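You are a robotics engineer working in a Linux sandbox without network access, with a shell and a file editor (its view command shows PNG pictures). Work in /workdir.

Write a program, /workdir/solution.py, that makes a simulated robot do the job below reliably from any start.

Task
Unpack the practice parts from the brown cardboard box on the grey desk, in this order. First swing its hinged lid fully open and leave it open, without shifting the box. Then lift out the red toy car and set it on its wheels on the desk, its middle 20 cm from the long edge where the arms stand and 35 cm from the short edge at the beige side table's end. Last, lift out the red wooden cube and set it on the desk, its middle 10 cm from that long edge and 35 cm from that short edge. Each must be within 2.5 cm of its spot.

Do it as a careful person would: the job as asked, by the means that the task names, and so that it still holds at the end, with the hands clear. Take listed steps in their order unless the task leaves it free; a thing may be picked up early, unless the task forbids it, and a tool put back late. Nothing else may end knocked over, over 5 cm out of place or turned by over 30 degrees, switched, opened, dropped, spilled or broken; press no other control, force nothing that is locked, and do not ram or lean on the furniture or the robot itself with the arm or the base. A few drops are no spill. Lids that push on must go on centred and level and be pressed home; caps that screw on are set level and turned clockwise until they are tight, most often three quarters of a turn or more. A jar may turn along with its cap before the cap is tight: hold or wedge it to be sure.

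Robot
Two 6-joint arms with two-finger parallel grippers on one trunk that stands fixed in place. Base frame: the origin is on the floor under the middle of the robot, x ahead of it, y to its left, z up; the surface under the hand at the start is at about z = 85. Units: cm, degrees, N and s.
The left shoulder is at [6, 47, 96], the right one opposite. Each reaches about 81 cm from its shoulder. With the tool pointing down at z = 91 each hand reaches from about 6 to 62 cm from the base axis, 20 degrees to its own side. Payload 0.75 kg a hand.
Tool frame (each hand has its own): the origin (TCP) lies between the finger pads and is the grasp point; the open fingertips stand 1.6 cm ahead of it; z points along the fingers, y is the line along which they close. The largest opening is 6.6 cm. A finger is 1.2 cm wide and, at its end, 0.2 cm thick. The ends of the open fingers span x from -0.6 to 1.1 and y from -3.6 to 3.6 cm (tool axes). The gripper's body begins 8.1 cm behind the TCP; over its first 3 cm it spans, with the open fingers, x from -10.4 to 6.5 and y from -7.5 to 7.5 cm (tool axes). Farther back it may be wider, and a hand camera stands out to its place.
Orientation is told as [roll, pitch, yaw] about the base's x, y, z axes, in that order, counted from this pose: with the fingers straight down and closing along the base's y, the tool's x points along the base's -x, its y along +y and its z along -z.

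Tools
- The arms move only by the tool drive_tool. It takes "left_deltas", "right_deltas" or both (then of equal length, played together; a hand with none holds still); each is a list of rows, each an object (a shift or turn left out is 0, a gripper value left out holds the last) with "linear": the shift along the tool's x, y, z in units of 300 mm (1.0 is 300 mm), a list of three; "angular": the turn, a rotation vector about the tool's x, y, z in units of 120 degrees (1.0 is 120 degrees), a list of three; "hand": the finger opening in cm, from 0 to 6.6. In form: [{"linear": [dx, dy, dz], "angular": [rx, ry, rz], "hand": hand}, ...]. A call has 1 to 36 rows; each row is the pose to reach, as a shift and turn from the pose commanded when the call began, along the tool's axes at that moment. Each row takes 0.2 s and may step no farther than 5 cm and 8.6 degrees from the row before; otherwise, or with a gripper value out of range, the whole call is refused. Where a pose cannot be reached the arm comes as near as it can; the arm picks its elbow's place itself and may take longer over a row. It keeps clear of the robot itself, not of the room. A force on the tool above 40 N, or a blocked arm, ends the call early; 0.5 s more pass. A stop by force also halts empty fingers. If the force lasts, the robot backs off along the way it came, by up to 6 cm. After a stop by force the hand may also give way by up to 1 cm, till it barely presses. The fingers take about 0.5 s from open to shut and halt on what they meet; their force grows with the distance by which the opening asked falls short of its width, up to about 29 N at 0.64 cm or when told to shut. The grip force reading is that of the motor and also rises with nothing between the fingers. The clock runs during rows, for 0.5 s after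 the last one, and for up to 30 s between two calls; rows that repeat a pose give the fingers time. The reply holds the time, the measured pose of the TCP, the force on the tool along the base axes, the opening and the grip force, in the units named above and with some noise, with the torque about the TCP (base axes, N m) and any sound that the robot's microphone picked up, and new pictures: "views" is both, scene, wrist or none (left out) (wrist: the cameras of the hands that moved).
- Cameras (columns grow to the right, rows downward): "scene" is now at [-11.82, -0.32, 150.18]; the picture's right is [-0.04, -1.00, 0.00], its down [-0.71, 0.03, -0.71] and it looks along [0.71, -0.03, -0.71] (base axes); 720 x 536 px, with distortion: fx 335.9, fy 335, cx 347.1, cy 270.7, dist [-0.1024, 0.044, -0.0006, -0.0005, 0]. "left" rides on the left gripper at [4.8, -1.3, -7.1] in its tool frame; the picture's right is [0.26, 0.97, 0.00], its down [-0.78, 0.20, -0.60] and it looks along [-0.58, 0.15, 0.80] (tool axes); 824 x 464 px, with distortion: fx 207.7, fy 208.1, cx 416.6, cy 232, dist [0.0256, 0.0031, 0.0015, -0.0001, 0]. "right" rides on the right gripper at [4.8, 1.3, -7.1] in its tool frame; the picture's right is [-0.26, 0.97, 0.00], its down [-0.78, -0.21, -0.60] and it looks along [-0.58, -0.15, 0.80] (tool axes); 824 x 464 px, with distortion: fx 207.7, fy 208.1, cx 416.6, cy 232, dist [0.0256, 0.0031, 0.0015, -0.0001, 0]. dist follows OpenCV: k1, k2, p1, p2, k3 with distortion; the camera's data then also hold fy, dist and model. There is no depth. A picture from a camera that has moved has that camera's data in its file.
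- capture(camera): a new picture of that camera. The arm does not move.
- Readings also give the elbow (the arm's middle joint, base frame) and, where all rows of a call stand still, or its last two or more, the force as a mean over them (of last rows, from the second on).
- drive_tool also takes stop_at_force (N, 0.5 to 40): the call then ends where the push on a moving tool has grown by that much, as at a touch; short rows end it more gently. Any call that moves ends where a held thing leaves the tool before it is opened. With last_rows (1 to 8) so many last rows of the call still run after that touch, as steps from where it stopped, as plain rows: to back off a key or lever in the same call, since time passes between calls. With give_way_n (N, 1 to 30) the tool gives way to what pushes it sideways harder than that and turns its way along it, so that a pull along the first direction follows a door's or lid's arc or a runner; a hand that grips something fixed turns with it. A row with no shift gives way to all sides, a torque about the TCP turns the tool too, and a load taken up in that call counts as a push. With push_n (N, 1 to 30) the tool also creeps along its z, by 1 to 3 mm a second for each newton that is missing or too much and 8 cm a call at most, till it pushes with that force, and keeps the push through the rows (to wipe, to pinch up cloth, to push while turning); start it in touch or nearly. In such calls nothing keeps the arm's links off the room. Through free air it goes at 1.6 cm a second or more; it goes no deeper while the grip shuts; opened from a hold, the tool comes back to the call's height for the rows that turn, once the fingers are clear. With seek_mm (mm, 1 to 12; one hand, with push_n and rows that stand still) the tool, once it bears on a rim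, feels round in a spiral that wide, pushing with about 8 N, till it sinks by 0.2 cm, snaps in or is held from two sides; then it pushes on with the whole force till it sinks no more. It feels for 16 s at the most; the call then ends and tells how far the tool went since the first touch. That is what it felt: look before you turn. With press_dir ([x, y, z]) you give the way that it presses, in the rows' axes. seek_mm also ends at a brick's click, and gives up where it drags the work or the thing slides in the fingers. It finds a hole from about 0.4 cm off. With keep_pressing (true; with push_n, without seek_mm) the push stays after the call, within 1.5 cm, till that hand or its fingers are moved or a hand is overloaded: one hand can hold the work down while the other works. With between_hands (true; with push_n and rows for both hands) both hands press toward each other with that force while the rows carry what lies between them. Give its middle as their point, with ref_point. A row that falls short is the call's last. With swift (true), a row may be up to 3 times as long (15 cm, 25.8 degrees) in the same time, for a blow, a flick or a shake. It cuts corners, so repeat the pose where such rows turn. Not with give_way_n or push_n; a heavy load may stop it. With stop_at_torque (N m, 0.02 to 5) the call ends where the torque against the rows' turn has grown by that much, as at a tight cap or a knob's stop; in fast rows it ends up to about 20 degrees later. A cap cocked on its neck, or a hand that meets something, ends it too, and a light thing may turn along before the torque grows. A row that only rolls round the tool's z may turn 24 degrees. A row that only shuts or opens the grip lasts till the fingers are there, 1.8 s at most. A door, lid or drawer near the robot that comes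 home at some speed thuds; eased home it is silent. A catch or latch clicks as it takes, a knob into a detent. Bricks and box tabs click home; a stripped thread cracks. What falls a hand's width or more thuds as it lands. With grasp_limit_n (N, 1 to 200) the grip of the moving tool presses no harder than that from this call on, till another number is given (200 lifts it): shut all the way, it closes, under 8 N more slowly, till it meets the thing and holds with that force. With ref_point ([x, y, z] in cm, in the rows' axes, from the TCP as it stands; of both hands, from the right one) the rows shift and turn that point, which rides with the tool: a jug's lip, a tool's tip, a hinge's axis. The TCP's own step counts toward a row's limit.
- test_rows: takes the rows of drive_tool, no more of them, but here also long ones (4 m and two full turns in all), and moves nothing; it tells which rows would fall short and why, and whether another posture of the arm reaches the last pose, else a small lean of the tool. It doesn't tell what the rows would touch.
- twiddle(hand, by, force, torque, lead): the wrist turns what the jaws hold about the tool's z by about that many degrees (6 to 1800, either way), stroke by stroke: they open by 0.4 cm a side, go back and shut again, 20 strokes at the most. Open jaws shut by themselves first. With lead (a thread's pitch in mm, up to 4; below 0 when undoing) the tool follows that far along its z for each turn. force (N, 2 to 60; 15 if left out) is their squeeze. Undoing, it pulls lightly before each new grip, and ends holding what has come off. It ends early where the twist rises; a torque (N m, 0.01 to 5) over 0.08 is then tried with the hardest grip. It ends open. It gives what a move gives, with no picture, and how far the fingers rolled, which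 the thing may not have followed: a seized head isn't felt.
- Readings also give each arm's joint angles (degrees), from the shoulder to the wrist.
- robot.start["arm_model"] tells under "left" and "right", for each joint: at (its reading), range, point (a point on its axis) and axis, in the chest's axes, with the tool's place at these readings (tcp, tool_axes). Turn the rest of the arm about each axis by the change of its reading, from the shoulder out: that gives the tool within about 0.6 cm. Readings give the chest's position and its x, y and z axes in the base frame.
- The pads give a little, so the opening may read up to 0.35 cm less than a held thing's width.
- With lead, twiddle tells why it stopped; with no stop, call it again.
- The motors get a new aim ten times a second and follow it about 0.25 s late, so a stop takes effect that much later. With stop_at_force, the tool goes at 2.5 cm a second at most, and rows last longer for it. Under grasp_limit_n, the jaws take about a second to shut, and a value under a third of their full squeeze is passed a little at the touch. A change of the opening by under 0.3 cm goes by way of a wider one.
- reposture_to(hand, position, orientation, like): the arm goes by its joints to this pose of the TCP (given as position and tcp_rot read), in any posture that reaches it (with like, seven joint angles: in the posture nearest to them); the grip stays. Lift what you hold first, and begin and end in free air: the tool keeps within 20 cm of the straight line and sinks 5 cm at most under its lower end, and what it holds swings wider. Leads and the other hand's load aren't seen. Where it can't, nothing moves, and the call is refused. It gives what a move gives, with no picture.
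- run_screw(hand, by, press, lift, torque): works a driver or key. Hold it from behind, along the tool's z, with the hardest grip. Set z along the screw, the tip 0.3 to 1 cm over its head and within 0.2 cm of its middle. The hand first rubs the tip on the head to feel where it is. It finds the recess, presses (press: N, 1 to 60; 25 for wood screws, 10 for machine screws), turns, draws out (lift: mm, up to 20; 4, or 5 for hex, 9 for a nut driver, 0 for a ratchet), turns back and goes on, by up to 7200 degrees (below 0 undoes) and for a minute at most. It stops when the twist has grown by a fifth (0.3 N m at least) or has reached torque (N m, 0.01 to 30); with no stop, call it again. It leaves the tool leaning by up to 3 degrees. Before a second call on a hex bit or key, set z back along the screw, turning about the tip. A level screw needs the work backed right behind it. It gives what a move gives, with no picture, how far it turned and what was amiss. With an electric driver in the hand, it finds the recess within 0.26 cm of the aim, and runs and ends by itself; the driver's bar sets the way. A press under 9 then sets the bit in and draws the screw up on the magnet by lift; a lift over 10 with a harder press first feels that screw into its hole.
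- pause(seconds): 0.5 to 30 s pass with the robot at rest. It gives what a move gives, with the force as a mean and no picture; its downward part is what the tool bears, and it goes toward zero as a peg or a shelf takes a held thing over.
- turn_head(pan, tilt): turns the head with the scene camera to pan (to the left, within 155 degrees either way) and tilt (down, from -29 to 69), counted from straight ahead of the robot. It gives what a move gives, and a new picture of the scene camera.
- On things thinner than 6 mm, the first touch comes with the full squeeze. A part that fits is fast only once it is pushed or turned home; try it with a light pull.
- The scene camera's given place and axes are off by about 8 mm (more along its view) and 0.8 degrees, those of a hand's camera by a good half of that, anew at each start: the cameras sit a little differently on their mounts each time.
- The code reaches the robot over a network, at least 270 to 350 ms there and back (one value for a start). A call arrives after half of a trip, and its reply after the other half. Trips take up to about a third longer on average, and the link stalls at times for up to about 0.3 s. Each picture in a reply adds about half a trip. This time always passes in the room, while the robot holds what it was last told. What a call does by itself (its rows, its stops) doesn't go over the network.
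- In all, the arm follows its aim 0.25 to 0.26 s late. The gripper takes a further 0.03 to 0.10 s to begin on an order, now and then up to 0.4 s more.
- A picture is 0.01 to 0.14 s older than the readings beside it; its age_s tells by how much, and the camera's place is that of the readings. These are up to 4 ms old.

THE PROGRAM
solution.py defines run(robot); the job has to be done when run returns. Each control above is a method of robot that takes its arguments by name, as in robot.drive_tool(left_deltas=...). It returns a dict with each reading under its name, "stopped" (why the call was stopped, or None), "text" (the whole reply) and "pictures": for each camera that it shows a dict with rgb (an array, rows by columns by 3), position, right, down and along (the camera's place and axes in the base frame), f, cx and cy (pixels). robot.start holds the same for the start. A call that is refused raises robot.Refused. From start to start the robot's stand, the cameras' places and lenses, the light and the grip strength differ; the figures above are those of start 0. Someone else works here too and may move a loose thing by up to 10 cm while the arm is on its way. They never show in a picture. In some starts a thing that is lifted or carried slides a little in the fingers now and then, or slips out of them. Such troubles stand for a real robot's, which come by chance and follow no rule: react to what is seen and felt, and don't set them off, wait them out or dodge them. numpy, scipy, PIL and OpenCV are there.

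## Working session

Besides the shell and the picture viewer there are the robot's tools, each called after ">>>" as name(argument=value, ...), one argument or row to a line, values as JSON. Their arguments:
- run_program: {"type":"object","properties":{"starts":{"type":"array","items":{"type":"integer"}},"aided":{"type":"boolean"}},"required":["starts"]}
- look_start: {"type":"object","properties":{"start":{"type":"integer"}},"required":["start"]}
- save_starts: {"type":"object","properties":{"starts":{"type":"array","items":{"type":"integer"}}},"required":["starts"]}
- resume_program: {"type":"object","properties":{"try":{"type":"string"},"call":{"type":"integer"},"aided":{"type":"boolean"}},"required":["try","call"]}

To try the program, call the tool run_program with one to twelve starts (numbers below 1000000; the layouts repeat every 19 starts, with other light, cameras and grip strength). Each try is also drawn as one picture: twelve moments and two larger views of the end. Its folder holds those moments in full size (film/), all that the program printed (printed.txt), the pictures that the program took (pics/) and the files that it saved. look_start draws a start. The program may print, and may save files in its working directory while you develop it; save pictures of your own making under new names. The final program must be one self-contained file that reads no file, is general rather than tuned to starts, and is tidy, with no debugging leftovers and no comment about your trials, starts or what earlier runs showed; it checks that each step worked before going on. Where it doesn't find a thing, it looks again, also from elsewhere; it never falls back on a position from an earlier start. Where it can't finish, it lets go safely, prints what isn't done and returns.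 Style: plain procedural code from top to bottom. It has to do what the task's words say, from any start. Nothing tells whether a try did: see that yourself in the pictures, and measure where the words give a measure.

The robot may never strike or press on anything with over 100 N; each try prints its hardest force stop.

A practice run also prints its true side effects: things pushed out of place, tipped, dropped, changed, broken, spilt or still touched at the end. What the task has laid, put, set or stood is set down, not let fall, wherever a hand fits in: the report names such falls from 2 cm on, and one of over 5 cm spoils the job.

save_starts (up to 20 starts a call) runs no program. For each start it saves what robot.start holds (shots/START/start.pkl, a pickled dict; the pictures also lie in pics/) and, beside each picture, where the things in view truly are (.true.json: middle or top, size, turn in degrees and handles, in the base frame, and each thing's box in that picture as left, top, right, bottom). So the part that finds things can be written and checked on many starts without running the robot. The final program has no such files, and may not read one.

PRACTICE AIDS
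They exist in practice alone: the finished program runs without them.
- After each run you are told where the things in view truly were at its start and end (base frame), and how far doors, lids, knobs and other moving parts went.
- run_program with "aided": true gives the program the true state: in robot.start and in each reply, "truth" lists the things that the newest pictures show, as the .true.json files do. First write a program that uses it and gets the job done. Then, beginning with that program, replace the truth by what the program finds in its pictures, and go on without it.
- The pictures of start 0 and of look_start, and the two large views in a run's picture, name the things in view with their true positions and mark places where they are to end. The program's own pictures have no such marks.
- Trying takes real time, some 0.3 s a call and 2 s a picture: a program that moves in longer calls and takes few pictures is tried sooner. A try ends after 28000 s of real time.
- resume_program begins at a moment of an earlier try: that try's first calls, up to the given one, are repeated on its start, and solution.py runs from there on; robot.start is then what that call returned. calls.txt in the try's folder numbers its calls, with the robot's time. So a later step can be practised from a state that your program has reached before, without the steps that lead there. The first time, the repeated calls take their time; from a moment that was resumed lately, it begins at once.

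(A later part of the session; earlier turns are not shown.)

View /workdir/runs/030_start66/film.png

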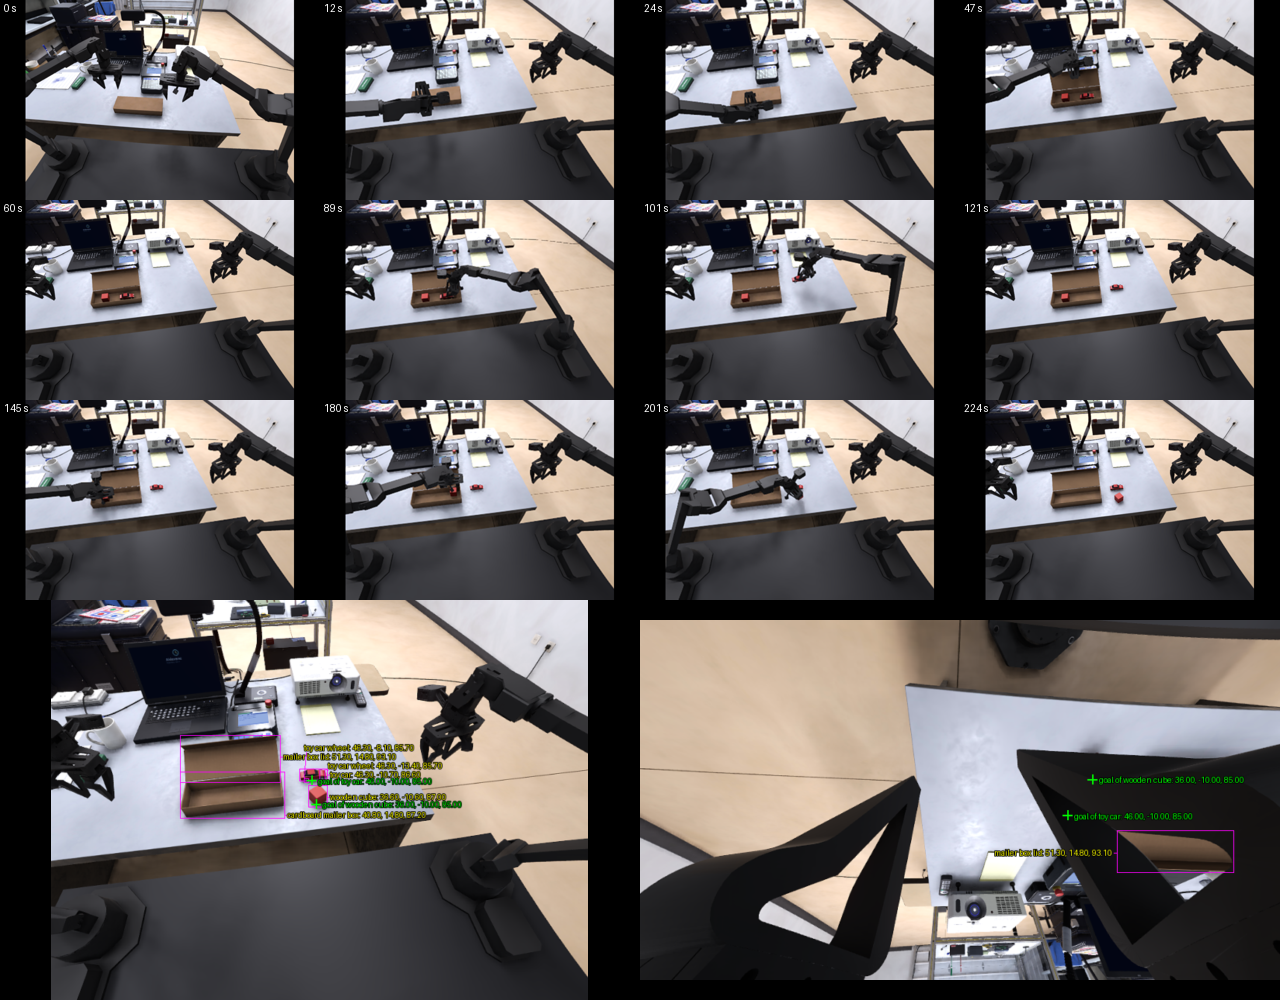

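>>> run_program(
  starts=[1101,2202,3303,4404,5505,6606,7707,8808,9909,11010,12111,13212],
)

```text
start 1101: the program ran to its end; ended at 181 s after 70 calls; force stops 0; side effects: none; picture: runs/031_start1101/film.png
truly, at the start (base frame, cm): mailer box lid middle [34.4, 15.0, 89.3], turned to -0.0 degrees (shut 0.0, open 150.0); grey desk front strip top [33.5, 25.0, 85.0], turned -90.0 degrees; cardboard mailer box middle [35.5, 15.0, 87.2], turned -90.0 degrees; pendant reset key middle [60.2, 6.6, 89.7], slid to -0.0 (shut 0.0, open 0.2); teach pendant middle [64.9, 8.7, 88.1], turned -89.0 degrees
truly, at the end (base frame, cm): mailer box lid middle [46.5, 14.8, 93.1], turned to 150.0 degrees (shut 0.0, open 150.0); toy car middle [40.8, -9.6, 86.6], turned -91.0 degrees; grey desk front strip top [33.5, 25.0, 85.0], turned -90.0 degrees; wooden cube middle [30.2, -10.0, 87.0], turned -132.0 degrees; cardboard mailer box middle [36.1, 14.8, 87.2], turned -90.0 degrees; board eraser middle [56.0, 66.5, 86.5], turned -6.0 degrees
truly, parts that move: mailer box lid turns from 0 (shut) to 150 (open) degrees: -0 at the start, -0 to 150 on the way, 150 at the end; pendant reset key slides from 0 (shut) to 2 (open) mm: -0 at the start, -0 to -0 on the way, -0 at the end; toy car wheel turns from 0 (shut) to 360 (open) degrees: 2.1 at the start, -1.3 to 2.1 on the way, -1.3 at the end; pendant teach switch turns from 0 (shut) to 70 (open) degrees: 0 at the start, 0 to 0 on the way, 0 at the end; emergency stop button slides from 0 (shut) to 4 (open) mm: 0 at the start, 0 to 0 on the way, 0 at the end; toy car wheel turns from 0 (shut) to 360 (open) degrees: -1.3 at the start, -1.3 to -1.3 on the way, -1.3 at the end; toy car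 wheel turns from 0 (shut) to 360 (open) degrees: -0.9 at the start, -0.9 to -0.9 on the way, -0.9 at the end; toy car wheel turns from 0 (shut) to 360 (open) degrees: -5.8 at the start, -5.8 to -5.8 on the way, -5.8 at the end
Done: the lid is open, and the car and the cube are on their spots.

start 2202: the program ran to its end; ended at 177 s after 70 calls; force stops 0; side effects: none; picture: runs/031_start2202/film.png
truly, at the start (base frame, cm): mailer box lid middle [34.4, 15.0, 89.3], turned to -0.0 degrees (shut 0.0, open 150.0); grey desk front strip top [33.5, 25.0, 85.0], turned -90.0 degrees; cardboard mailer box middle [35.5, 15.0, 87.2], turned -90.0 degrees; pendant reset key middle [60.2, 6.6, 89.7], slid to -0.0 (shut 0.0, open 0.2); teach pendant middle [64.9, 8.7, 88.1], turned -89.0 degrees
truly, at the end (base frame, cm): mailer box lid middle [46.7, 15.0, 93.1], turned to 150.0 degrees (shut 0.0, open 150.0); toy car middle [40.7, -10.0, 86.6], turned -89.0 degrees; grey desk front strip top [33.5, 25.0, 85.0], turned -90.0 degrees; wooden cube middle [30.8, -10.6, 87.0], turned -151.0 degrees; cardboard mailer box middle [36.3, 14.9, 87.2], turned -90.0 degrees; toy car wheel middle [40.8, -12.7, 85.7], turned to -20.3 degrees (shut 0.0, open 360.0); toy car wheel middle [40.7, -7.4, 85.7], turned to -38.2 degrees (shut 0.0, open 360.0); board eraser middle [56.0, 66.5, 86.5], turned -6.0 degrees
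truly, parts that move: mailer box lid turns from 0 (shut) to 150 (open) degrees: -0 at the start, -0 to 150 on the way, 150 at the end; pendant reset key slides from 0 (shut) to 2 (open) mm: -0 at the start, -0 to -0 on the way, -0 at the end; toy car wheel turns from 0 (shut) to 360 (open) degrees: 1.4 at the start, -2.3 to 1.4 on the way, -2.3 at the end; pendant teach switch turns from 0 (shut) to 70 (open) degrees: 0 at the start, 0 to 0 on the way, 0 at the end; emergency stop button slides from 0 (shut) to 4 (open) mm: 0 at the start, 0 to 0 on the way, 0 at the end; toy car wheel turns from 0 (shut) to 360 (open) degrees: -2.3 at the start, -2.3 to -2.3 on the way, -2.3 at the end; toy car wheel turns from 0 (shut) to 360 (open) degrees: -2 at the start, -2 to -2 on the way, -2 at the end; toy car wheel turns from 0 (shut) to 360 (open) degrees: -8.9 at the start, -8.9 to -8.9 on the way, -8.9 at the end
Done: the lid is open, and the car and the cube are on their spots.

start 3303: the program ran to its end; ended at 176 s after 70 calls; force stops 0; side effects: none; picture: runs/031_start3303/film.png
truly, at the start (base frame, cm): mailer box lid middle [34.4, 15.0, 89.3], turned to -0.0 degrees (shut 0.0, open 150.0); grey desk front strip top [33.5, 25.0, 85.0], turned -90.0 degrees; cardboard mailer box middle [35.5, 15.0, 87.2], turned -90.0 degrees; pendant reset key middle [60.2, 6.6, 89.7], slid to -0.0 (shut 0.0, open 0.2); teach pendant middle [64.9, 8.7, 88.1], turned -89.0 degrees
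truly, at the end (base frame, cm): mailer box lid middle [46.6, 14.8, 93.1], turned to 150.0 degrees (shut 0.0, open 150.0); toy car middle [41.1, -9.9, 86.6], turned -91.0 degrees; grey desk front strip top [33.5, 25.0, 85.0], turned -90.0 degrees; wooden cube middle [30.6, -10.2, 87.0], turned -134.0 degrees; cardboard mailer box middle [36.1, 14.9, 87.2], turned -90.0 degrees; toy car wheel middle [41.1, -12.5, 85.7], turned to -7.0 degrees (shut 0.0, open 360.0); toy car wheel middle [41.2, -7.2, 85.7], turned to -31.7 degrees (shut 0.0, open 360.0); board eraser middle [56.0, 66.5, 86.5], turned -6.0 degrees
truly, parts that move: mailer box lid turns from 0 (shut) to 150 (open) degrees: -0 at the start, -0 to 150 on the way, 150 at the end; pendant reset key slides from 0 (shut) to 2 (open) mm: -0 at the start, -0 to -0 on the way, -0 at the end; toy car wheel turns from 0 (shut) to 360 (open) degrees: 1.6 at the start, -1.3 to 1.6 on the way, -1.3 at the end; pendant teach switch turns from 0 (shut) to 70 (open) degrees: 0 at the start, 0 to 0 on the way, 0 at the end; emergency stop button slides from 0 (shut) to 4 (open) mm: 0 at the start, 0 to 0 on the way, 0 at the end; toy car wheel turns from 0 (shut) to 360 (open) degrees: -1.3 at the start, -1.3 to -1.3 on the way, -1.3 at the end; toy car wheel turns from 0 (shut) to 360 (open) degrees: -0.8 at the start, -0.8 to -0.8 on the way, -0.8 at the end; toy car wheel turns from 0 (shut) to 360 (open) degrees: -7.3 at the start, -7.3 to -7.3 on the way, -7.3 at the end
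Done: the lid is open, and the car and the cube are on their spots.

start 4404: the program ran to its end; ended at 183 s after 70 calls; force stops 0; side effects: none; picture: runs/031_start4404/film.png
truly, at the start (base frame, cm): mailer box lid middle [34.4, 15.0, 89.3], turned to -0.0 degrees (shut 0.0, open 150.0); grey desk front strip top [33.5, 25.0, 85.0], turned -90.0 degrees; cardboard mailer box middle [35.5, 15.0, 87.2], turned -90.0 degrees; pendant reset key middle [60.2, 6.6, 89.7], slid to -0.0 (shut 0.0, open 0.2); teach pendant middle [64.9, 8.7, 88.1], turned -89.0 degrees
truly, at the end (base frame, cm): mailer box lid middle [46.7, 14.9, 93.1], turned to 150.0 degrees (shut 0.0, open 150.0); toy car middle [40.4, -9.5, 86.6], turned -90.0 degrees; grey desk front strip top [33.5, 25.0, 85.0], turned -90.0 degrees; wooden cube middle [30.6, -10.3, 87.0], turned -150.0 degrees; cardboard mailer box middle [36.2, 14.8, 87.2], turned -90.0 degrees; toy car wheel middle [40.4, -12.2, 85.7], turned to -28.9 degrees (shut 0.0, open 360.0); toy car wheel middle [40.4, -6.9, 85.7], turned to -6.5 degrees (shut 0.0, open 360.0); board eraser middle [56.0, 66.5, 86.5], turned -6.0 degrees
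truly, parts that move: mailer box lid turns from 0 (shut) to 150 (open) degrees: -0 at the start, -0 to 150 on the way, 150 at the end; pendant reset key slides from 0 (shut) to 2 (open) mm: -0 at the start, -0 to -0 on the way, -0 at the end; toy car wheel turns from 0 (shut) to 360 (open) degrees: -0.1 at the start, -1.9 to -0.1 on the way, -1.9 at the end; pendant teach switch turns from 0 (shut) to 70 (open) degrees: 0 at the start, 0 to 0 on the way, 0 at the end; emergency stop button slides from 0 (shut) to 4 (open) mm: 0 at the start, 0 to 0 on the way, 0 at the end; laptop space bar slides from 0 (shut) to 2 (open) mm: -0 at the start, -0 to -0 on the way, -0 at the end; toy car wheel turns from 0 (shut) to 360 (open) degrees: -1.9 at the start, -1.9 to -1.9 on the way, -1.9 at the end; toy car wheel turns from 0 (shut) to 360 (open) degrees: -1.9 at the start, -1.9 to -1.9 on the way, -1.9 at the end
Done: the lid is open, and the car and the cube are on their spots.

start 5505: the program ran to its end; ended at 184 s after 72 calls; force stops 0; side effects: none; picture: runs/031_start5505/film.png
truly, at the start (base frame, cm): mailer box lid middle [34.4, 15.0, 89.3], turned to -0.0 degrees (shut 0.0, open 150.0); grey desk front strip top [33.5, 25.0, 85.0], turned -90.0 degrees; cardboard mailer box middle [35.5, 15.0, 87.2], turned -90.0 degrees; pendant reset key middle [60.2, 6.6, 89.7], slid to -0.0 (shut 0.0, open 0.2)
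truly, at the end (base frame, cm): mailer box lid middle [46.6, 14.9, 93.1], turned to 150.0 degrees (shut 0.0, open 150.0); toy car middle [40.8, -10.0, 86.6], turned -90.0 degrees; grey desk front strip top [33.5, 25.0, 85.0], turned -90.0 degrees; wooden cube middle [30.8, -10.6, 87.0], turned -148.0 degrees; cardboard mailer box middle [36.1, 14.9, 87.2], turned -90.0 degrees; toy car wheel middle [40.8, -12.6, 85.7], turned to -12.5 degrees (shut 0.0, open 360.0); toy car wheel middle [40.8, -7.3, 85.7], turned to -20.3 degrees (shut 0.0, open 360.0); board eraser middle [56.0, 66.5, 86.5], turned -6.0 degrees
truly, parts that move: mailer box lid turns from 0 (shut) to 150 (open) degrees: -0 at the start, -0 to 150 on the way, 150 at the end; pendant reset key slides from 0 (shut) to 2 (open) mm: -0 at the start, -0 to -0 on the way, -0 at the end; toy car wheel turns from 0 (shut) to 360 (open) degrees: 2.2 at the start, 0.9 to 2.2 on the way, 0.9 at the end; pendant teach switch turns from 0 (shut) to 70 (open) degrees: 0 at the start, 0 to 0 on the way, 0 at the end; toy car wheel turns from 0 (shut) to 360 (open) degrees: 0.9 at the start, 0.9 to 0.9 on the way, 0.9 at the end; toy car wheel turns from 0 (shut) to 360 (open) degrees: 1.3 at the start, 1.3 to 1.3 on the way, 1.3 at the end; emergency stop button slides from 0 (shut) to 4 (open) mm: 0 at the start, 0 to 0 on the way, 0 at the end; laptop space bar slides from 0 (shut) to 2 (open) mm: -0 at the start, -0 to -0 on the way, -0 at the end
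Done: the lid is open, and the car and the cube are on their spots.

start 6606: the program ran to its end; ended at 180 s after 71 calls; force stops 0; side effects: none; picture: runs/031_start6606/film.png
truly, at the start (base frame, cm): mailer box lid middle [34.4, 15.0, 89.3], turned to -0.0 degrees (shut 0.0, open 150.0); grey desk front strip top [33.5, 25.0, 85.0], turned -90.0 degrees; cardboard mailer box middle [35.5, 15.0, 87.2], turned -90.0 degrees; pendant reset key middle [60.2, 6.6, 89.7], slid to -0.0 (shut 0.0, open 0.2); teach pendant middle [64.9, 8.7, 88.1], turned -89.0 degrees
truly, at the end (base frame, cm): mailer box lid middle [46.5, 14.9, 93.1], turned to 150.0 degrees (shut 0.0, open 150.0); toy car middle [41.2, -9.6, 86.6], turned -91.0 degrees; grey desk front strip top [33.5, 25.0, 85.0], turned -90.0 degrees; wooden cube middle [30.5, -10.5, 87.0], turned -149.0 degrees; cardboard mailer box middle [36.0, 14.9, 87.2], turned -90.0 degrees; board eraser middle [56.0, 66.5, 86.5], turned -6.0 degrees
truly, parts that move: mailer box lid turns from 0 (shut) to 150 (open) degrees: -0 at the start, -0 to 150 on the way, 150 at the end; pendant reset key slides from 0 (shut) to 2 (open) mm: -0 at the start, -0 to -0 on the way, -0 at the end; toy car wheel turns from 0 (shut) to 360 (open) degrees: 1.3 at the start, 0.3 to 1.3 on the way, 0.6 at the end; pendant teach switch turns from 0 (shut) to 70 (open) degrees: 0 at the start, 0 to 0 on the way, 0 at the end; emergency stop button slides from 0 (shut) to 4 (open) mm: 0 at the start, 0 to 0 on the way, 0 at the end; laptop space bar slides from 0 (shut) to 2 (open) mm: -0 at the start, -0 to -0 on the way, -0 at the end; toy car wheel turns from 0 (shut) to 360 (open) degrees: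 0.6 at the start, 0.6 to 0.6 on the way, 0.6 at the end; toy car wheel turns from 0 (shut) to 360 (open) degrees: 0.6 at the start, 0.6 to 0.6 on the way, 0.6 at the end
Done: the lid is open, and the car and the cube are on their spots.

start 7707: the program ran to its end; ended at 175 s after 69 calls; force stops 0; side effects: none; picture: runs/031_start7707/film.png
truly, at the start (base frame, cm): mailer box lid middle [34.4, 10.0, 89.3], turned to -0.0 degrees (shut 0.0, open 150.0); grey desk front strip top [33.5, 20.0, 85.0], turned -90.0 degrees; cardboard mailer box middle [35.5, 10.0, 87.2], turned -90.0 degrees; pendant reset key middle [60.2, 1.6, 89.7], slid to -0.0 (shut 0.0, open 0.2)
truly, at the end (base frame, cm): mailer box lid middle [46.5, 10.0, 93.1], turned to 150.0 degrees (shut 0.0, open 150.0); toy car middle [40.4, -14.7, 86.6], turned -89.0 degrees; grey desk front strip top [33.5, 20.0, 85.0], turned -90.0 degrees; wooden cube middle [31.0, -14.8, 87.0], turned -148.0 degrees; toy car wheel middle [40.4, -17.4, 85.7], turned to -15.1 degrees (shut 0.0, open 360.0); toy car wheel middle [40.3, -12.1, 85.7], turned to -18.4 degrees (shut 0.0, open 360.0); cardboard mailer box middle [36.0, 9.9, 87.2], turned -90.0 degrees; board eraser middle [56.0, 61.5, 86.5], turned -6.0 degrees
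truly, parts that move: mailer box lid turns from 0 (shut) to 150 (open) degrees: -0 at the start, -0 to 150 on the way, 150 at the end; pendant reset key slides from 0 (shut) to 2 (open) mm: -0 at the start, -0 to -0 on the way, -0 at the end; toy car wheel turns from 0 (shut) to 360 (open) degrees: 1 at the start, -1.2 to 1 on the way, -0.9 at the end; pendant teach switch turns from 0 (shut) to 70 (open) degrees: 0 at the start, 0 to 0 on the way, 0 at the end; emergency stop button slides from 0 (shut) to 4 (open) mm: 0 at the start, 0 to 0 on the way, 0 at the end; toy car wheel turns from 0 (shut) to 360 (open) degrees: -0.4 at the start, -0.4 to -0.4 on the way, -0.4 at the end; toy car wheel turns from 0 (shut) to 360 (open) degrees: -0.9 at the start, -0.9 to -0.9 on the way, -0.9 at the end; toy car wheel turns from 0 (shut) to 360 (open) degrees: -1.6 at the start, -1.6 to -1.6 on the way, -1.6 at the end
Done: the lid is open, and the car and the cube are on their spots.

start 8808: the program ran to its end; ended at 239 s after 87 calls; force stops 0; side effects: toy car was let fall 5 cm into its place; picture: runs/031_start8808/film.png
truly, at the start (base frame, cm): mailer box lid middle [34.4, 15.0, 89.3], turned to -0.0 degrees (shut 0.0, open 150.0); grey desk front strip top [33.5, 25.0, 85.0], turned -90.0 degrees; cardboard mailer box middle [35.5, 15.0, 87.2], turned -90.0 degrees; pendant reset key middle [60.2, 6.6, 89.7], slid to -0.0 (shut 0.0, open 0.2)
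truly, at the end (base frame, cm): mailer box lid middle [46.4, 15.1, 93.1], turned to 150.0 degrees (shut 0.0, open 150.0); toy car middle [41.1, -10.1, 86.6], turned -85.0 degrees; grey desk front strip top [33.5, 25.0, 85.0], turned -90.0 degrees; wooden cube middle [30.6, -10.3, 87.0], turned -150.0 degrees; cardboard mailer box middle [36.0, 15.0, 87.2], turned -90.0 degrees; toy car wheel middle [41.4, -12.8, 85.7], turned to -624.4 degrees (shut 0.0, open 360.0); board eraser middle [56.0, 66.5, 86.5], turned -6.0 degrees
truly, parts that move: mailer box lid turns from 0 (shut) to 150 (open) degrees: -0 at the start, -0 to 150 on the way, 150 at the end; pendant reset key slides from 0 (shut) to 2 (open) mm: -0 at the start, -0 to -0 on the way, -0 at the end; toy car wheel turns from 0 (shut) to 360 (open) degrees: 0.2 at the start, -624.4 to 0.2 on the way, -624.4 at the end; pendant teach switch turns from 0 (shut) to 70 (open) degrees: 0 at the start, 0 to 0 on the way, 0 at the end; emergency stop button slides from 0 (shut) to 4 (open) mm: 0 at the start, 0 to 0 on the way, 0 at the end; laptop space bar slides from 0 (shut) to 2 (open) mm: -0 at the start, -0 to -0 on the way, -0 at the end; toy car wheel turns from 0 (shut) to 360 (open) degrees: -2.1 at the start, -2.1 to -2.1 on the way, -2.1 at the end; toy car wheel turns from 0 (shut) to 360 (open) degrees: -1.6 at the start, -1.6 to -1.6 on the way, -1.6 at the end
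Once more: the car slipped out of the fingers
Backing off: the right arm was stopped: stopped in row 1 (right hand): the held thing left the tool; the commanded pose is now the measured one
Once more: the car is not where it was
Done: the lid is open, and the car and the cube are on their spots.

start 9909: the program ran to its end; ended at 182 s after 72 calls; force stops 0; side effects: none; picture: runs/031_start9909/film.png
truly, at the start (base frame, cm): mailer box lid middle [34.4, 10.0, 89.3], turned to -0.0 degrees (shut 0.0, open 150.0); grey desk front strip top [33.5, 20.0, 85.0], turned -90.0 degrees; cardboard mailer box middle [35.5, 10.0, 87.2], turned -90.0 degrees; pendant reset key middle [60.2, 1.6, 89.7], slid to -0.0 (shut 0.0, open 0.2); teach pendant middle [64.9, 3.7, 88.1], turned -89.0 degrees
truly, at the end (base frame, cm): mailer box lid middle [46.6, 9.9, 93.1], turned to 150.0 degrees (shut 0.0, open 150.0); toy car middle [41.3, -14.9, 86.6], turned -91.0 degrees; grey desk front strip top [33.5, 20.0, 85.0], turned -90.0 degrees; wooden cube middle [30.7, -15.3, 87.0], turned -148.0 degrees; cardboard mailer box middle [36.1, 9.8, 87.2], turned -90.0 degrees; board eraser middle [56.0, 61.5, 86.5], turned -6.0 degrees
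truly, parts that move: mailer box lid turns from 0 (shut) to 150 (open) degrees: -0 at the start, -0 to 150 on the way, 150 at the end; pendant reset key slides from 0 (shut) to 2 (open) mm: -0 at the start, -0 to -0 on the way, -0 at the end; toy car wheel turns from 0 (shut) to 360 (open) degrees: 1.8 at the start, -1.1 to 1.8 on the way, -1.1 at the end; pendant teach switch turns from 0 (shut) to 70 (open) degrees: 0 at the start, 0 to 0 on the way, 0 at the end; emergency stop button slides from 0 (shut) to 4 (open) mm: 0 at the start, 0 to 0 on the way, 0 at the end; laptop space bar slides from 0 (shut) to 2 (open) mm: -0 at the start, -0 to -0 on the way, -0 at the end; toy car wheel turns from 0 (shut) to 360 (open) degrees: -1.1 at the start, -1.1 to -1.1 on the way, -1.1 at the end; toy car wheel turns from 0 (shut) to 360 (open) degrees: -1 at the start, -1 to -1 on the way, -1 at the end
Done: the lid is open, and the car and the cube are on their spots.

start 11010: the program ran to its end; ended at 220 s after 81 calls; force stops 0; side effects: none; picture: runs/031_start11010/film.png
truly, at the start (base frame, cm): mailer box lid middle [39.4, 15.0, 89.3], turned to -0.0 degrees (shut 0.0, open 150.0); grey desk front strip top [38.5, 25.0, 85.0], turned -90.0 degrees; cardboard mailer box middle [40.5, 15.0, 87.2], turned -90.0 degrees; pendant reset key middle [65.2, 6.6, 89.7], slid to -0.0 (shut 0.0, open 0.2)
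truly, at the end (base frame, cm): mailer box lid middle [51.3, 14.9, 93.1], turned to 150.0 degrees (shut 0.0, open 150.0); toy car middle [46.0, -10.1, 86.6], turned -88.0 degrees; grey desk front strip top [38.5, 25.0, 85.0], turned -90.0 degrees; wooden cube middle [36.4, -10.6, 87.0], turned -149.0 degrees; cardboard mailer box middle [40.8, 14.9, 87.2], turned -90.0 degrees; toy car wheel middle [46.1, -12.7, 85.7], turned to 64.3 degrees (shut 0.0, open 360.0); toy car wheel middle [45.9, -7.4, 85.7], turned to 26.6 degrees (shut 0.0, open 360.0)
truly, parts that move: mailer box lid turns from 0 (shut) to 150 (open) degrees: -0 at the start, -0 to 150 on the way, 150 at the end; pendant reset key slides from 0 (shut) to 2 (open) mm: -0 at the start, -0 to -0 on the way, -0 at the end; toy car wheel turns from 0 (shut) to 360 (open) degrees: 1 at the start, 1 to 1 on the way, 1 at the end; toy car wheel turns from 0 (shut) to 360 (open) degrees: 1 at the start, 1 to 1 on the way, 1 at the end; toy car wheel turns from 0 (shut) to 360 (open) degrees: -2.3 at the start, -2.3 to -2.3 on the way, -2.3 at the end; pendant teach switch turns from 0 (shut) to 70 (open) degrees: 0 at the start, 0 to 0 on the way, 0 at the end; emergency stop button slides from 0 (shut) to 4 (open) mm: 0 at the start, 0 to 0 on the way, 0 at the end; laptop space bar slides from 0 (shut) to 2 (open) mm: -0 at the start, -0 to -0 on the way, -0 at the end
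Once more: the car slipped out of the fingers
Backing off: the right arm was stopped: stopped in row 1 (right hand): the held thing left the tool; the commanded pose is now the measured one
Done: the lid is open, and the car and the cube are on their spots.

start 12111: the program ran to its end; ended at 202 s after 71 calls; force stops 0; side effects: none; picture: runs/031_start12111/film.png
truly, at the start (base frame, cm): mailer box lid middle [34.4, 15.0, 89.3], turned to -0.0 degrees (shut 0.0, open 150.0); grey desk front strip top [33.5, 25.0, 85.0], turned -90.0 degrees; cardboard mailer box middle [35.5, 15.0, 87.2], turned -90.0 degrees; pendant reset key middle [60.2, 6.6, 89.7], slid to -0.0 (shut 0.0, open 0.2)
truly, at the end (base frame, cm): mailer box lid middle [46.4, 14.9, 93.1], turned to 150.0 degrees (shut 0.0, open 150.0); toy car middle [41.3, -9.1, 86.6], turned -90.0 degrees; grey desk front strip top [33.5, 25.0, 85.0], turned -90.0 degrees; wooden cube middle [31.4, -11.0, 87.0], turned -133.0 degrees; cardboard mailer box middle [35.9, 14.8, 87.2], turned -90.0 degrees; board eraser middle [56.0, 66.5, 86.5], turned -6.0 degrees
truly, parts that move: mailer box lid turns from 0 (shut) to 150 (open) degrees: -0 at the start, -0 to 150 on the way, 150 at the end; pendant reset key slides from 0 (shut) to 2 (open) mm: -0 at the start, -0 to -0 on the way, -0 at the end; toy car wheel turns from 0 (shut) to 360 (open) degrees: 3.3 at the start, 0.6 to 3.3 on the way, 0.6 at the end; pendant teach switch turns from 0 (shut) to 70 (open) degrees: 0 at the start, 0 to 0 on the way, 0 at the end; emergency stop button slides from 0 (shut) to 4 (open) mm: 0 at the start, 0 to 0 on the way, 0 at the end; laptop space bar slides from 0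 (shut) to 2 (open) mm: -0 at the start, -0 to -0 on the way, -0 at the end; toy car wheel turns from 0 (shut) to 360 (open) degrees: 0.6 at the start, 0.6 to 0.6 on the way, 0.6 at the end; toy car wheel turns from 0 (shut) to 360 (open) degrees: 0.6 at the start, 0.6 to 0.6 on the way, 0.6 at the end
Once more: the cube is not where it was
Done: the lid is open, and the car and the cube are on their spots.

start 13212: the program ran to its end; ended at 186 s after 74 calls; force stops 0; side effects: none; picture: runs/031_start13212/film.png
truly, at the start (base frame, cm): mailer box lid middle [34.4, 10.0, 89.3], turned to -0.0 degrees (shut 0.0, open 150.0); grey desk front strip top [33.5, 20.0, 85.0], turned -90.0 degrees; cardboard mailer box middle [35.5, 10.0, 87.2], turned -90.0 degrees; pendant reset key middle [60.2, 1.6, 89.7], slid to -0.0 (shut 0.0, open 0.2)
truly, at the end (base frame, cm): mailer box lid middle [46.5, 9.9, 93.1], turned to 150.0 degrees (shut 0.0, open 150.0); toy car middle [41.2, -14.5, 86.6], turned -90.0 degrees; grey desk front strip top [33.5, 20.0, 85.0], turned -90.0 degrees; wooden cube middle [31.6, -15.8, 87.0], turned -148.0 degrees; toy car wheel middle [41.2, -17.2, 85.7], turned to -29.3 degrees (shut 0.0, open 360.0); toy car wheel middle [41.2, -11.9, 85.7], turned to -15.3 degrees (shut 0.0, open 360.0); cardboard mailer box middle [36.1, 9.8, 87.2], turned -90.0 degrees; board eraser middle [56.0, 61.5, 86.5], turned -6.0 degrees
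truly, parts that move: mailer box lid turns from 0 (shut) to 150 (open) degrees: -0 at the start, -0 to 150 on the way, 150 at the end; pendant reset key slides from 0 (shut) to 2 (open) mm: -0 at the start, -0 to -0 on the way, -0 at the end; toy car wheel turns from 0 (shut) to 360 (open) degrees: 0.9 at the start, -3.6 to 0.9 on the way, -3.6 at the end; pendant teach switch turns from 0 (shut) to 70 (open) degrees: 0 at the start, 0 to 0 on the way, 0 at the end; emergency stop button slides from 0 (shut) to 4 (open) mm: 0 at the start, 0 to 0 on the way, 0 at the end; laptop space bar slides from 0 (shut) to 2 (open) mm: -0 at the start, -0 to -0 on the way, -0 at the end; toy car wheel turns from 0 (shut) to 360 (open) degrees: -3.5 at the start, -3.5 to -3.5 on the way, -3.5 at the end; toy car wheel turns from 0 (shut) to 360 (open) degrees: -3.6 at the start, -3.6 to -3.6 on the way, -3.6 at the end
Done: the lid is open, and the car and the cube are on their spots.
```

```bash
cd /workdir && ls runs/031_start8808 && cat runs/031_start8808/printed.txt && cat runs/031_start8808/calls.txt | cut -c1-220
```

```text
calls.txt
film
film.png
pics
printed.txt
solution.py
Once more: the car slipped out of the fingers
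Backing off: the right arm was stopped: stopped in row 1 (right hand): the held thing left the tool; the commanded pose is now the measured one
Once more: the car is not where it was
Done: the lid is open, and the car and the cube are on their spots.
1 1.5 s turn_head
2 5.3 s drive_tool
3 6.3 s drive_tool
4 11.4 s drive_tool
5 13.7 s drive_tool
6 16.4 s drive_tool
7 18.9 s drive_tool
8 21.5 s drive_tool
9 23.6 s drive_tool
10 25.4 s drive_tool
11 26.9 s drive_tool
12 28.4 s drive_tool
13 29.8 s drive_tool
14 31.3 s drive_tool
15 32.7 s drive_tool
16 34.4 s drive_tool
17 38.2 s drive_tool
18 45.1 s drive_tool
19 48.2 s drive_tool
20 49.9 s drive_tool
21 51.8 s drive_tool
22 56.9 s drive_tool
23 58.0 s drive_tool
24 70.4 s drive_tool
25 78.9 s drive_tool
26 81.3 s drive_tool
27 84.1 s drive_tool
28 86.4 s drive_tool
29 87.7 s drive_tool
30 89.3 s drive_tool
31 91.8 s drive_tool
32 93.2 s drive_tool
33 96.3 s drive_tool
34 97.4 s drive_tool
35 101.9 s drive_tool
36 102.9 s drive_tool
37 111.5 s drive_tool
38 120.7 s drive_tool
39 125.6 s drive_tool
40 126.7 s drive_tool
41 135.4 s drive_tool
42 144.7 s drive_tool
43 147.0 s drive_tool
44 149.5 s drive_tool
45 151.9 s drive_tool
46 153.2 s drive_tool
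47 154.8 s drive_tool
48 157.3 s drive_tool
49 158.8 s drive_tool
50 160.6 s drive_tool
51 162.5 s drive_tool
52 164.7 s drive_tool
53 165.8 s drive_tool
54 166.8 s drive_tool
55 167.9 s drive_tool
56 169.0 s drive_tool
57 170.0 s drive_tool
58 171.1 s drive_tool
59 172.1 s drive_tool
60 173.2 s drive_tool
61 174.2 s drive_tool
62 176.9 s drive_tool
63 181.6 s drive_tool
64 182.6 s drive_tool
65 190.0 s drive_tool
66 199.4 s drive_tool
67 201.8 s drive_tool
68 204.4 s drive_tool
69 206.8 s drive_tool
70 208.1 s drive_tool
71 209.9 s drive_tool
72 212.4 s drive_tool
73 213.6 s drive_tool
74 217.7 s drive_tool
75 219.7 s drive_tool
76 221.2 s drive_tool
77 222.2 s drive_tool
78 223.4 s drive_tool
79 224.5 s drive_tool
80 225.5 s drive_tool
81 226.6 s drive_tool
82 227.7 s drive_tool
83 228.8 s drive_tool
84 229.8 s drive_tool
85 232.3 s drive_tool
86 238.0 s drive_tool
87 239.0 s drive_tool
```

```bash
cd /workdir && cat src/7_carry.py src/8_run.py
```

```text
# ---------------------------------------------------------------- picking and placing

def carried_over(pose, old_box, new_box):
    """A pose as it stands to one box, put to the other."""
    return (box_point(new_box, in_box_axes(old_box, pose[0])),
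            turn(UP * (new_box[3] - old_box[3])) @ pose[1])


def look_from_hand(job, hand, box, twist):
    """The hand's view with the box and the twist as it shows them, if it shows the box."""
    view, seen, seen_twist, share = hand_look(job, hand, box, twist, LID_KNOWN)
    return (view, seen, seen_twist) if share > 0.5 else (view, box, np.zeros(3))


def survey(job, wanted):
    """The things' poses as the head sees them; the hands look for the wanted one if need be."""
    view = head_view(job)
    track_box(job, view)
    things = find_things(view, job["box"])
    for hand, *offset in LOOKOUTS:
        if wanted not in SPOTS or wanted in things or job["box"][4] < 90:
            break
        box = np.r_[job["box"][:2], DESK_Z, job["box"][3:]]
        tcp = box_point(box, offset)
        move(job, hand, [(tcp, tool_with_roll(job, hand, tcp, -UP, 0))], opening=OPEN, look=True)
        view, box, _ = look_from_hand(job, hand, box, np.zeros(3))
        for name, pose in find_things(view, box).items():
            things.setdefault(name, carried_over(pose, box, job["box"]))
        park(job, hand)
    return things


def look_at_thing(job, hand, name, things, box, twist):
    """The thing's pose, the box and the twist, from the hand's new picture."""
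    view, box, twist = look_from_hand(job, hand, box, twist)
    (middle, axes), spread = things[name], 1.5
    if is_in_box(box, middle):
        middle, spread = np.r_[middle[:2], box[2] + BOX_FLOOR + rest_height(name, axes)], 0.15
    reds, labels = red_rays(view)
    others = [(*pose, HALF[other] + 0.5) for other, pose in things.items() if other != name]
    own = rays_hit(view["place"], reds, [(middle, axes, HALF[name])])
    own |= ~rays_hit(view["place"], reds, others)
    fit = fit_thing(view, reds[own], labels[own], name, (middle, axes), spread,
                    box_blocks(box)[1:] + view["fingers"] + others, (1.2,) + NARROW)
    if not is_good(fit):
        raise Setback(f"the {name} is not where it was")
    return fit["pose"], box, twist


def size_up(job, name, seen):
    """Bring a hand over the thing, and plan the move from that hand's own picture."""
    box, twist = np.r_[job["box"][:2], DESK_Z, job["box"][3:]], np.zeros(3)
    things = {other: carried_over(pose, job["box"], box) for other, pose in seen.items()}
    spot = np.r_[job["spots"][name][:2], DESK_Z]
    plan = plan_move(job, name, things, box, spot, HANDS, doubt=0.6)
    hand = job["busy"] = plan["hand"]
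    for _ in range(3):
        tcp, tool = plan["grasp"]
        move(job, hand, [(tcp + 10 * way_out(tool), tool)], opening=OPEN, look=True)
        view, box, twist = look_from_hand(job, hand, box, twist)
        things = {other: carried_over(pose, job["box"], box) for other, pose in seen.items()}
        near = {other: pose for other, pose in find_things(view, box).items()
                if np.linalg.norm((pose[0] - things[name][0])[:2]) < (4 if other == name else 15)}
        if name not in near:
            raise Setback(f"the {name} is not where it was")
        things.update(near)
        things[name], box, twist = look_at_thing(job, hand, name, things, box, twist)
        middle, axes = things[name]
        desk = middle[2] - rest_height(name, axes) - BOX_FLOOR * is_in_box(box, middle)
        spot = np.r_[(job["spots"][name] + middle - seen[name][0])[:2], desk]
        plan = plan_move(job, name, things, box, spot, [hand], doubt=0.0)
        if np.linalg.norm(turn_vector(tool.T @ plan["grasp"][1])) < 25:
            break
    return plan, things, box, twist


def pick_up(job, name, plan, things, box, twist):
    """Go down round the thing, looking again on the way, and grip it.

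    Returns how far the hand is from the planned grasp, and its twist.
    """
    hand, (tcp, tool) = plan["hand"], plan["grasp"]
    asked = turn(twist).T @ tool
    for up, pace in ((6.5, 2.0), (4.5, 1.0), (2.0, 0.8)):
        move(job, hand, [(tcp + up * way_out(tool), asked)], pace, plan["opening"], look=True)
        pose, box, twist = look_at_thing(job, hand, name, things, box, twist)
        shift, turned = pose[0] - things[name][0], pose[1] @ things[name][1].T
        if np.linalg.norm(shift) > 2.0 or np.linalg.norm(turn_vector(turned)) > 15:
            raise Setback(f"the {name} has moved")
        tcp, things[name] = tcp + shift, pose
        if up > 6:
            tool = turned @ tool
            asked = turn(twist).T @ tool
    move(job, hand, [(tcp + 0.7 * way_out(tool), asked)], 0.6)
    move(job, hand, [(tcp, asked)], 0.4)
    job["tried grasps"].append(tool)
    if tool_pose(job["now"], hand)[0][2] > tcp[2] + 1.0:
        raise Setback(f"the fingers did not get down round the {name}")
    width = set_fingers(job, hand, 0)
    if not -1.3 < width - plan["width"] < 0.45:
        set_fingers(job, hand, plan["opening"])
        raise Setback(f"the fingers did not close squarely on the {name}")
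    job["held"], job["tried grasps"] = width, []
    return tool_pose(job["now"], hand)[0] - tcp, twist


def is_holding(job, hand):
    return job["held"] is not None and job["now"][hand + "_gripper_width"] > job["held"] - 1.2


def let_go(job, hand, opening):
    """Open the fingers gently."""
    widths = np.arange(job["now"][hand + "_gripper_width"] + 0.35, opening - 0.3, 0.35)
    drive(job, hand, [{"linear": [0, 0, 0], "hand": float(width)}
                      for width in (*widths, opening, opening)])
    job["held"] = None


def lower_to_touch(job, hand, most):
    """Sink in short steps till the hand falls behind its aim and bears on something."""
    step, behind, forces = 0.35, 0.0, [job["now"][hand + "_ft_force"][2]]
    for _ in range(int(most / step)):
        before = job["now"][hand + "_position"][2]
        nudge(job, hand, -step * UP)
        behind = max(0.0, behind + step - before + job["now"][hand + "_position"][2] - 0.04)
        forces.append(job["now"][hand + "_ft_force"][2])
        if behind > 0.8 or (behind > 0.3 and forces[-1] > np.median(forces[:3]) + 5):
            nudge(job, hand, behind * UP)
            return True
    return False


def carry_and_set(job, name, plan, off, twist):
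    """Lift the gripped thing over the wall, take it to its place and set it down by touch."""
    hand, (goal, tool) = plan["hand"], plan["place"]
    start, gripped = tool_pose(job["now"], hand)
    goal, tool = goal + off, tool @ plan["grasp"][1].T @ turn(twist).T @ plan["grasp"][1]
    lift = LIFT if np.linalg.norm(goal - start) > 5 else 3.5
    legs = [((start + lift * UP, gripped), 1.0)] * 2
    legs += [((goal + lift * way_out(tool), tool), 2.0), ((goal + 3.0 * UP, tool), 1.0),
             ((goal + 1.7 * UP, tool), 0.5)]
    for pose, pace in legs:
        move(job, hand, [pose], pace)
        if not is_holding(job, hand):
            raise Setback(f"the {name} slipped out of the fingers")
    if not lower_to_touch(job, hand, 5.0) or not is_holding(job, hand):
        raise Setback(f"the {name} did not come to rest in the fingers")
    let_go(job, hand, plan["release"])


def back_off(job):
    """Set down whatever the busy hand still holds, and park it."""
    hand = job["busy"]
    for _ in range(3):
        try:
            if is_holding(job, hand):
                try:
                    lower_to_touch(job, hand, 14.0)
                finally:
                    let_go(job, hand, job["held"] + 1.2)
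            job["held"] = None
            park(job, hand)
            return
        except Setback as setback:
            print("Backing off:", setback)


# ---------------------------------------------------------------- the job

def move_thing(job, name, seen):
    """Pick a thing up and set it down; it counts as handled if it was set down upright."""
    plan, things, box, twist = size_up(job, name, seen)
    job["handled"].discard(name)
    off, twist = pick_up(job, name, plan, things, box, twist)
    carry_and_set(job, name, plan, off, twist)
    if tilt_of(things[name][1]) < 60:
        job["handled"].add(name)
        job["moves"][name] += 1


def is_done(job, step, things):
    """Whether a hand has finished the step and the newest look agrees."""
    if step not in job["handled"]:
        return False
    if step == "lid":
        return job["box"][4] > LID_OPEN - 25
    if step not in things:
        return False
    middle, axes = things[step]
    miss = np.linalg.norm((middle - job["spots"][step])[:2])
    if job["moves"][step] < 3:
        return miss < CLOSE_ENOUGH and tilt_of(axes) < 30
    return miss < TOLERANCE - 0.5


def unpack(job):
    """Look, and take the first step that is not done, till a look finds all in order."""
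    tries = dict.fromkeys(STEPS, 0)
    while tries[job["to do"][0]] <= ATTEMPTS:
        try:
            things = survey(job, job["to do"][0])
            job["to do"] = [step for step in STEPS if not is_done(job, step, things)]
            if not job["to do"]:
                return
            step = job["to do"][0]
            if tries[step] == ATTEMPTS:
                break
            if step == "lid":
                open_lid(job)
            elif step in things:
                move_thing(job, step, things)
        except Setback as setback:
            print("Once more:", setback)
        tries[job["to do"][0]] += 1
        back_off(job)
    raise GiveUp(f"too many attempts with the {job['to do'][0]} failed")


def run(robot):
    chest, axes = np.array(robot.start["chest position"]), np.array(robot.start["chest axes"])
    job = {"robot": robot, "now": robot.start, "busy": "left", "held": None, "level": None,
           "to do": STEPS, "handled": set(), "moves": dict.fromkeys(STEPS, 0), "tried grasps": [],
           "shoulder": {hand: chest + robot.start["arm_model"][hand]["point"][1] @ axes
                        for hand in HANDS}}
    try:
        calibrate(job)
        find_box_and_spots(job)
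        park(job, "right")
        unpack(job)
        print("Done: the lid is open, and the car and the cube are on their spots.")
    except (GiveUp, Setback, robot.Refused) as trouble:
        back_off(job)
        print(f"Not done: {', '.join(job['to do'])} ({trouble}).")
```

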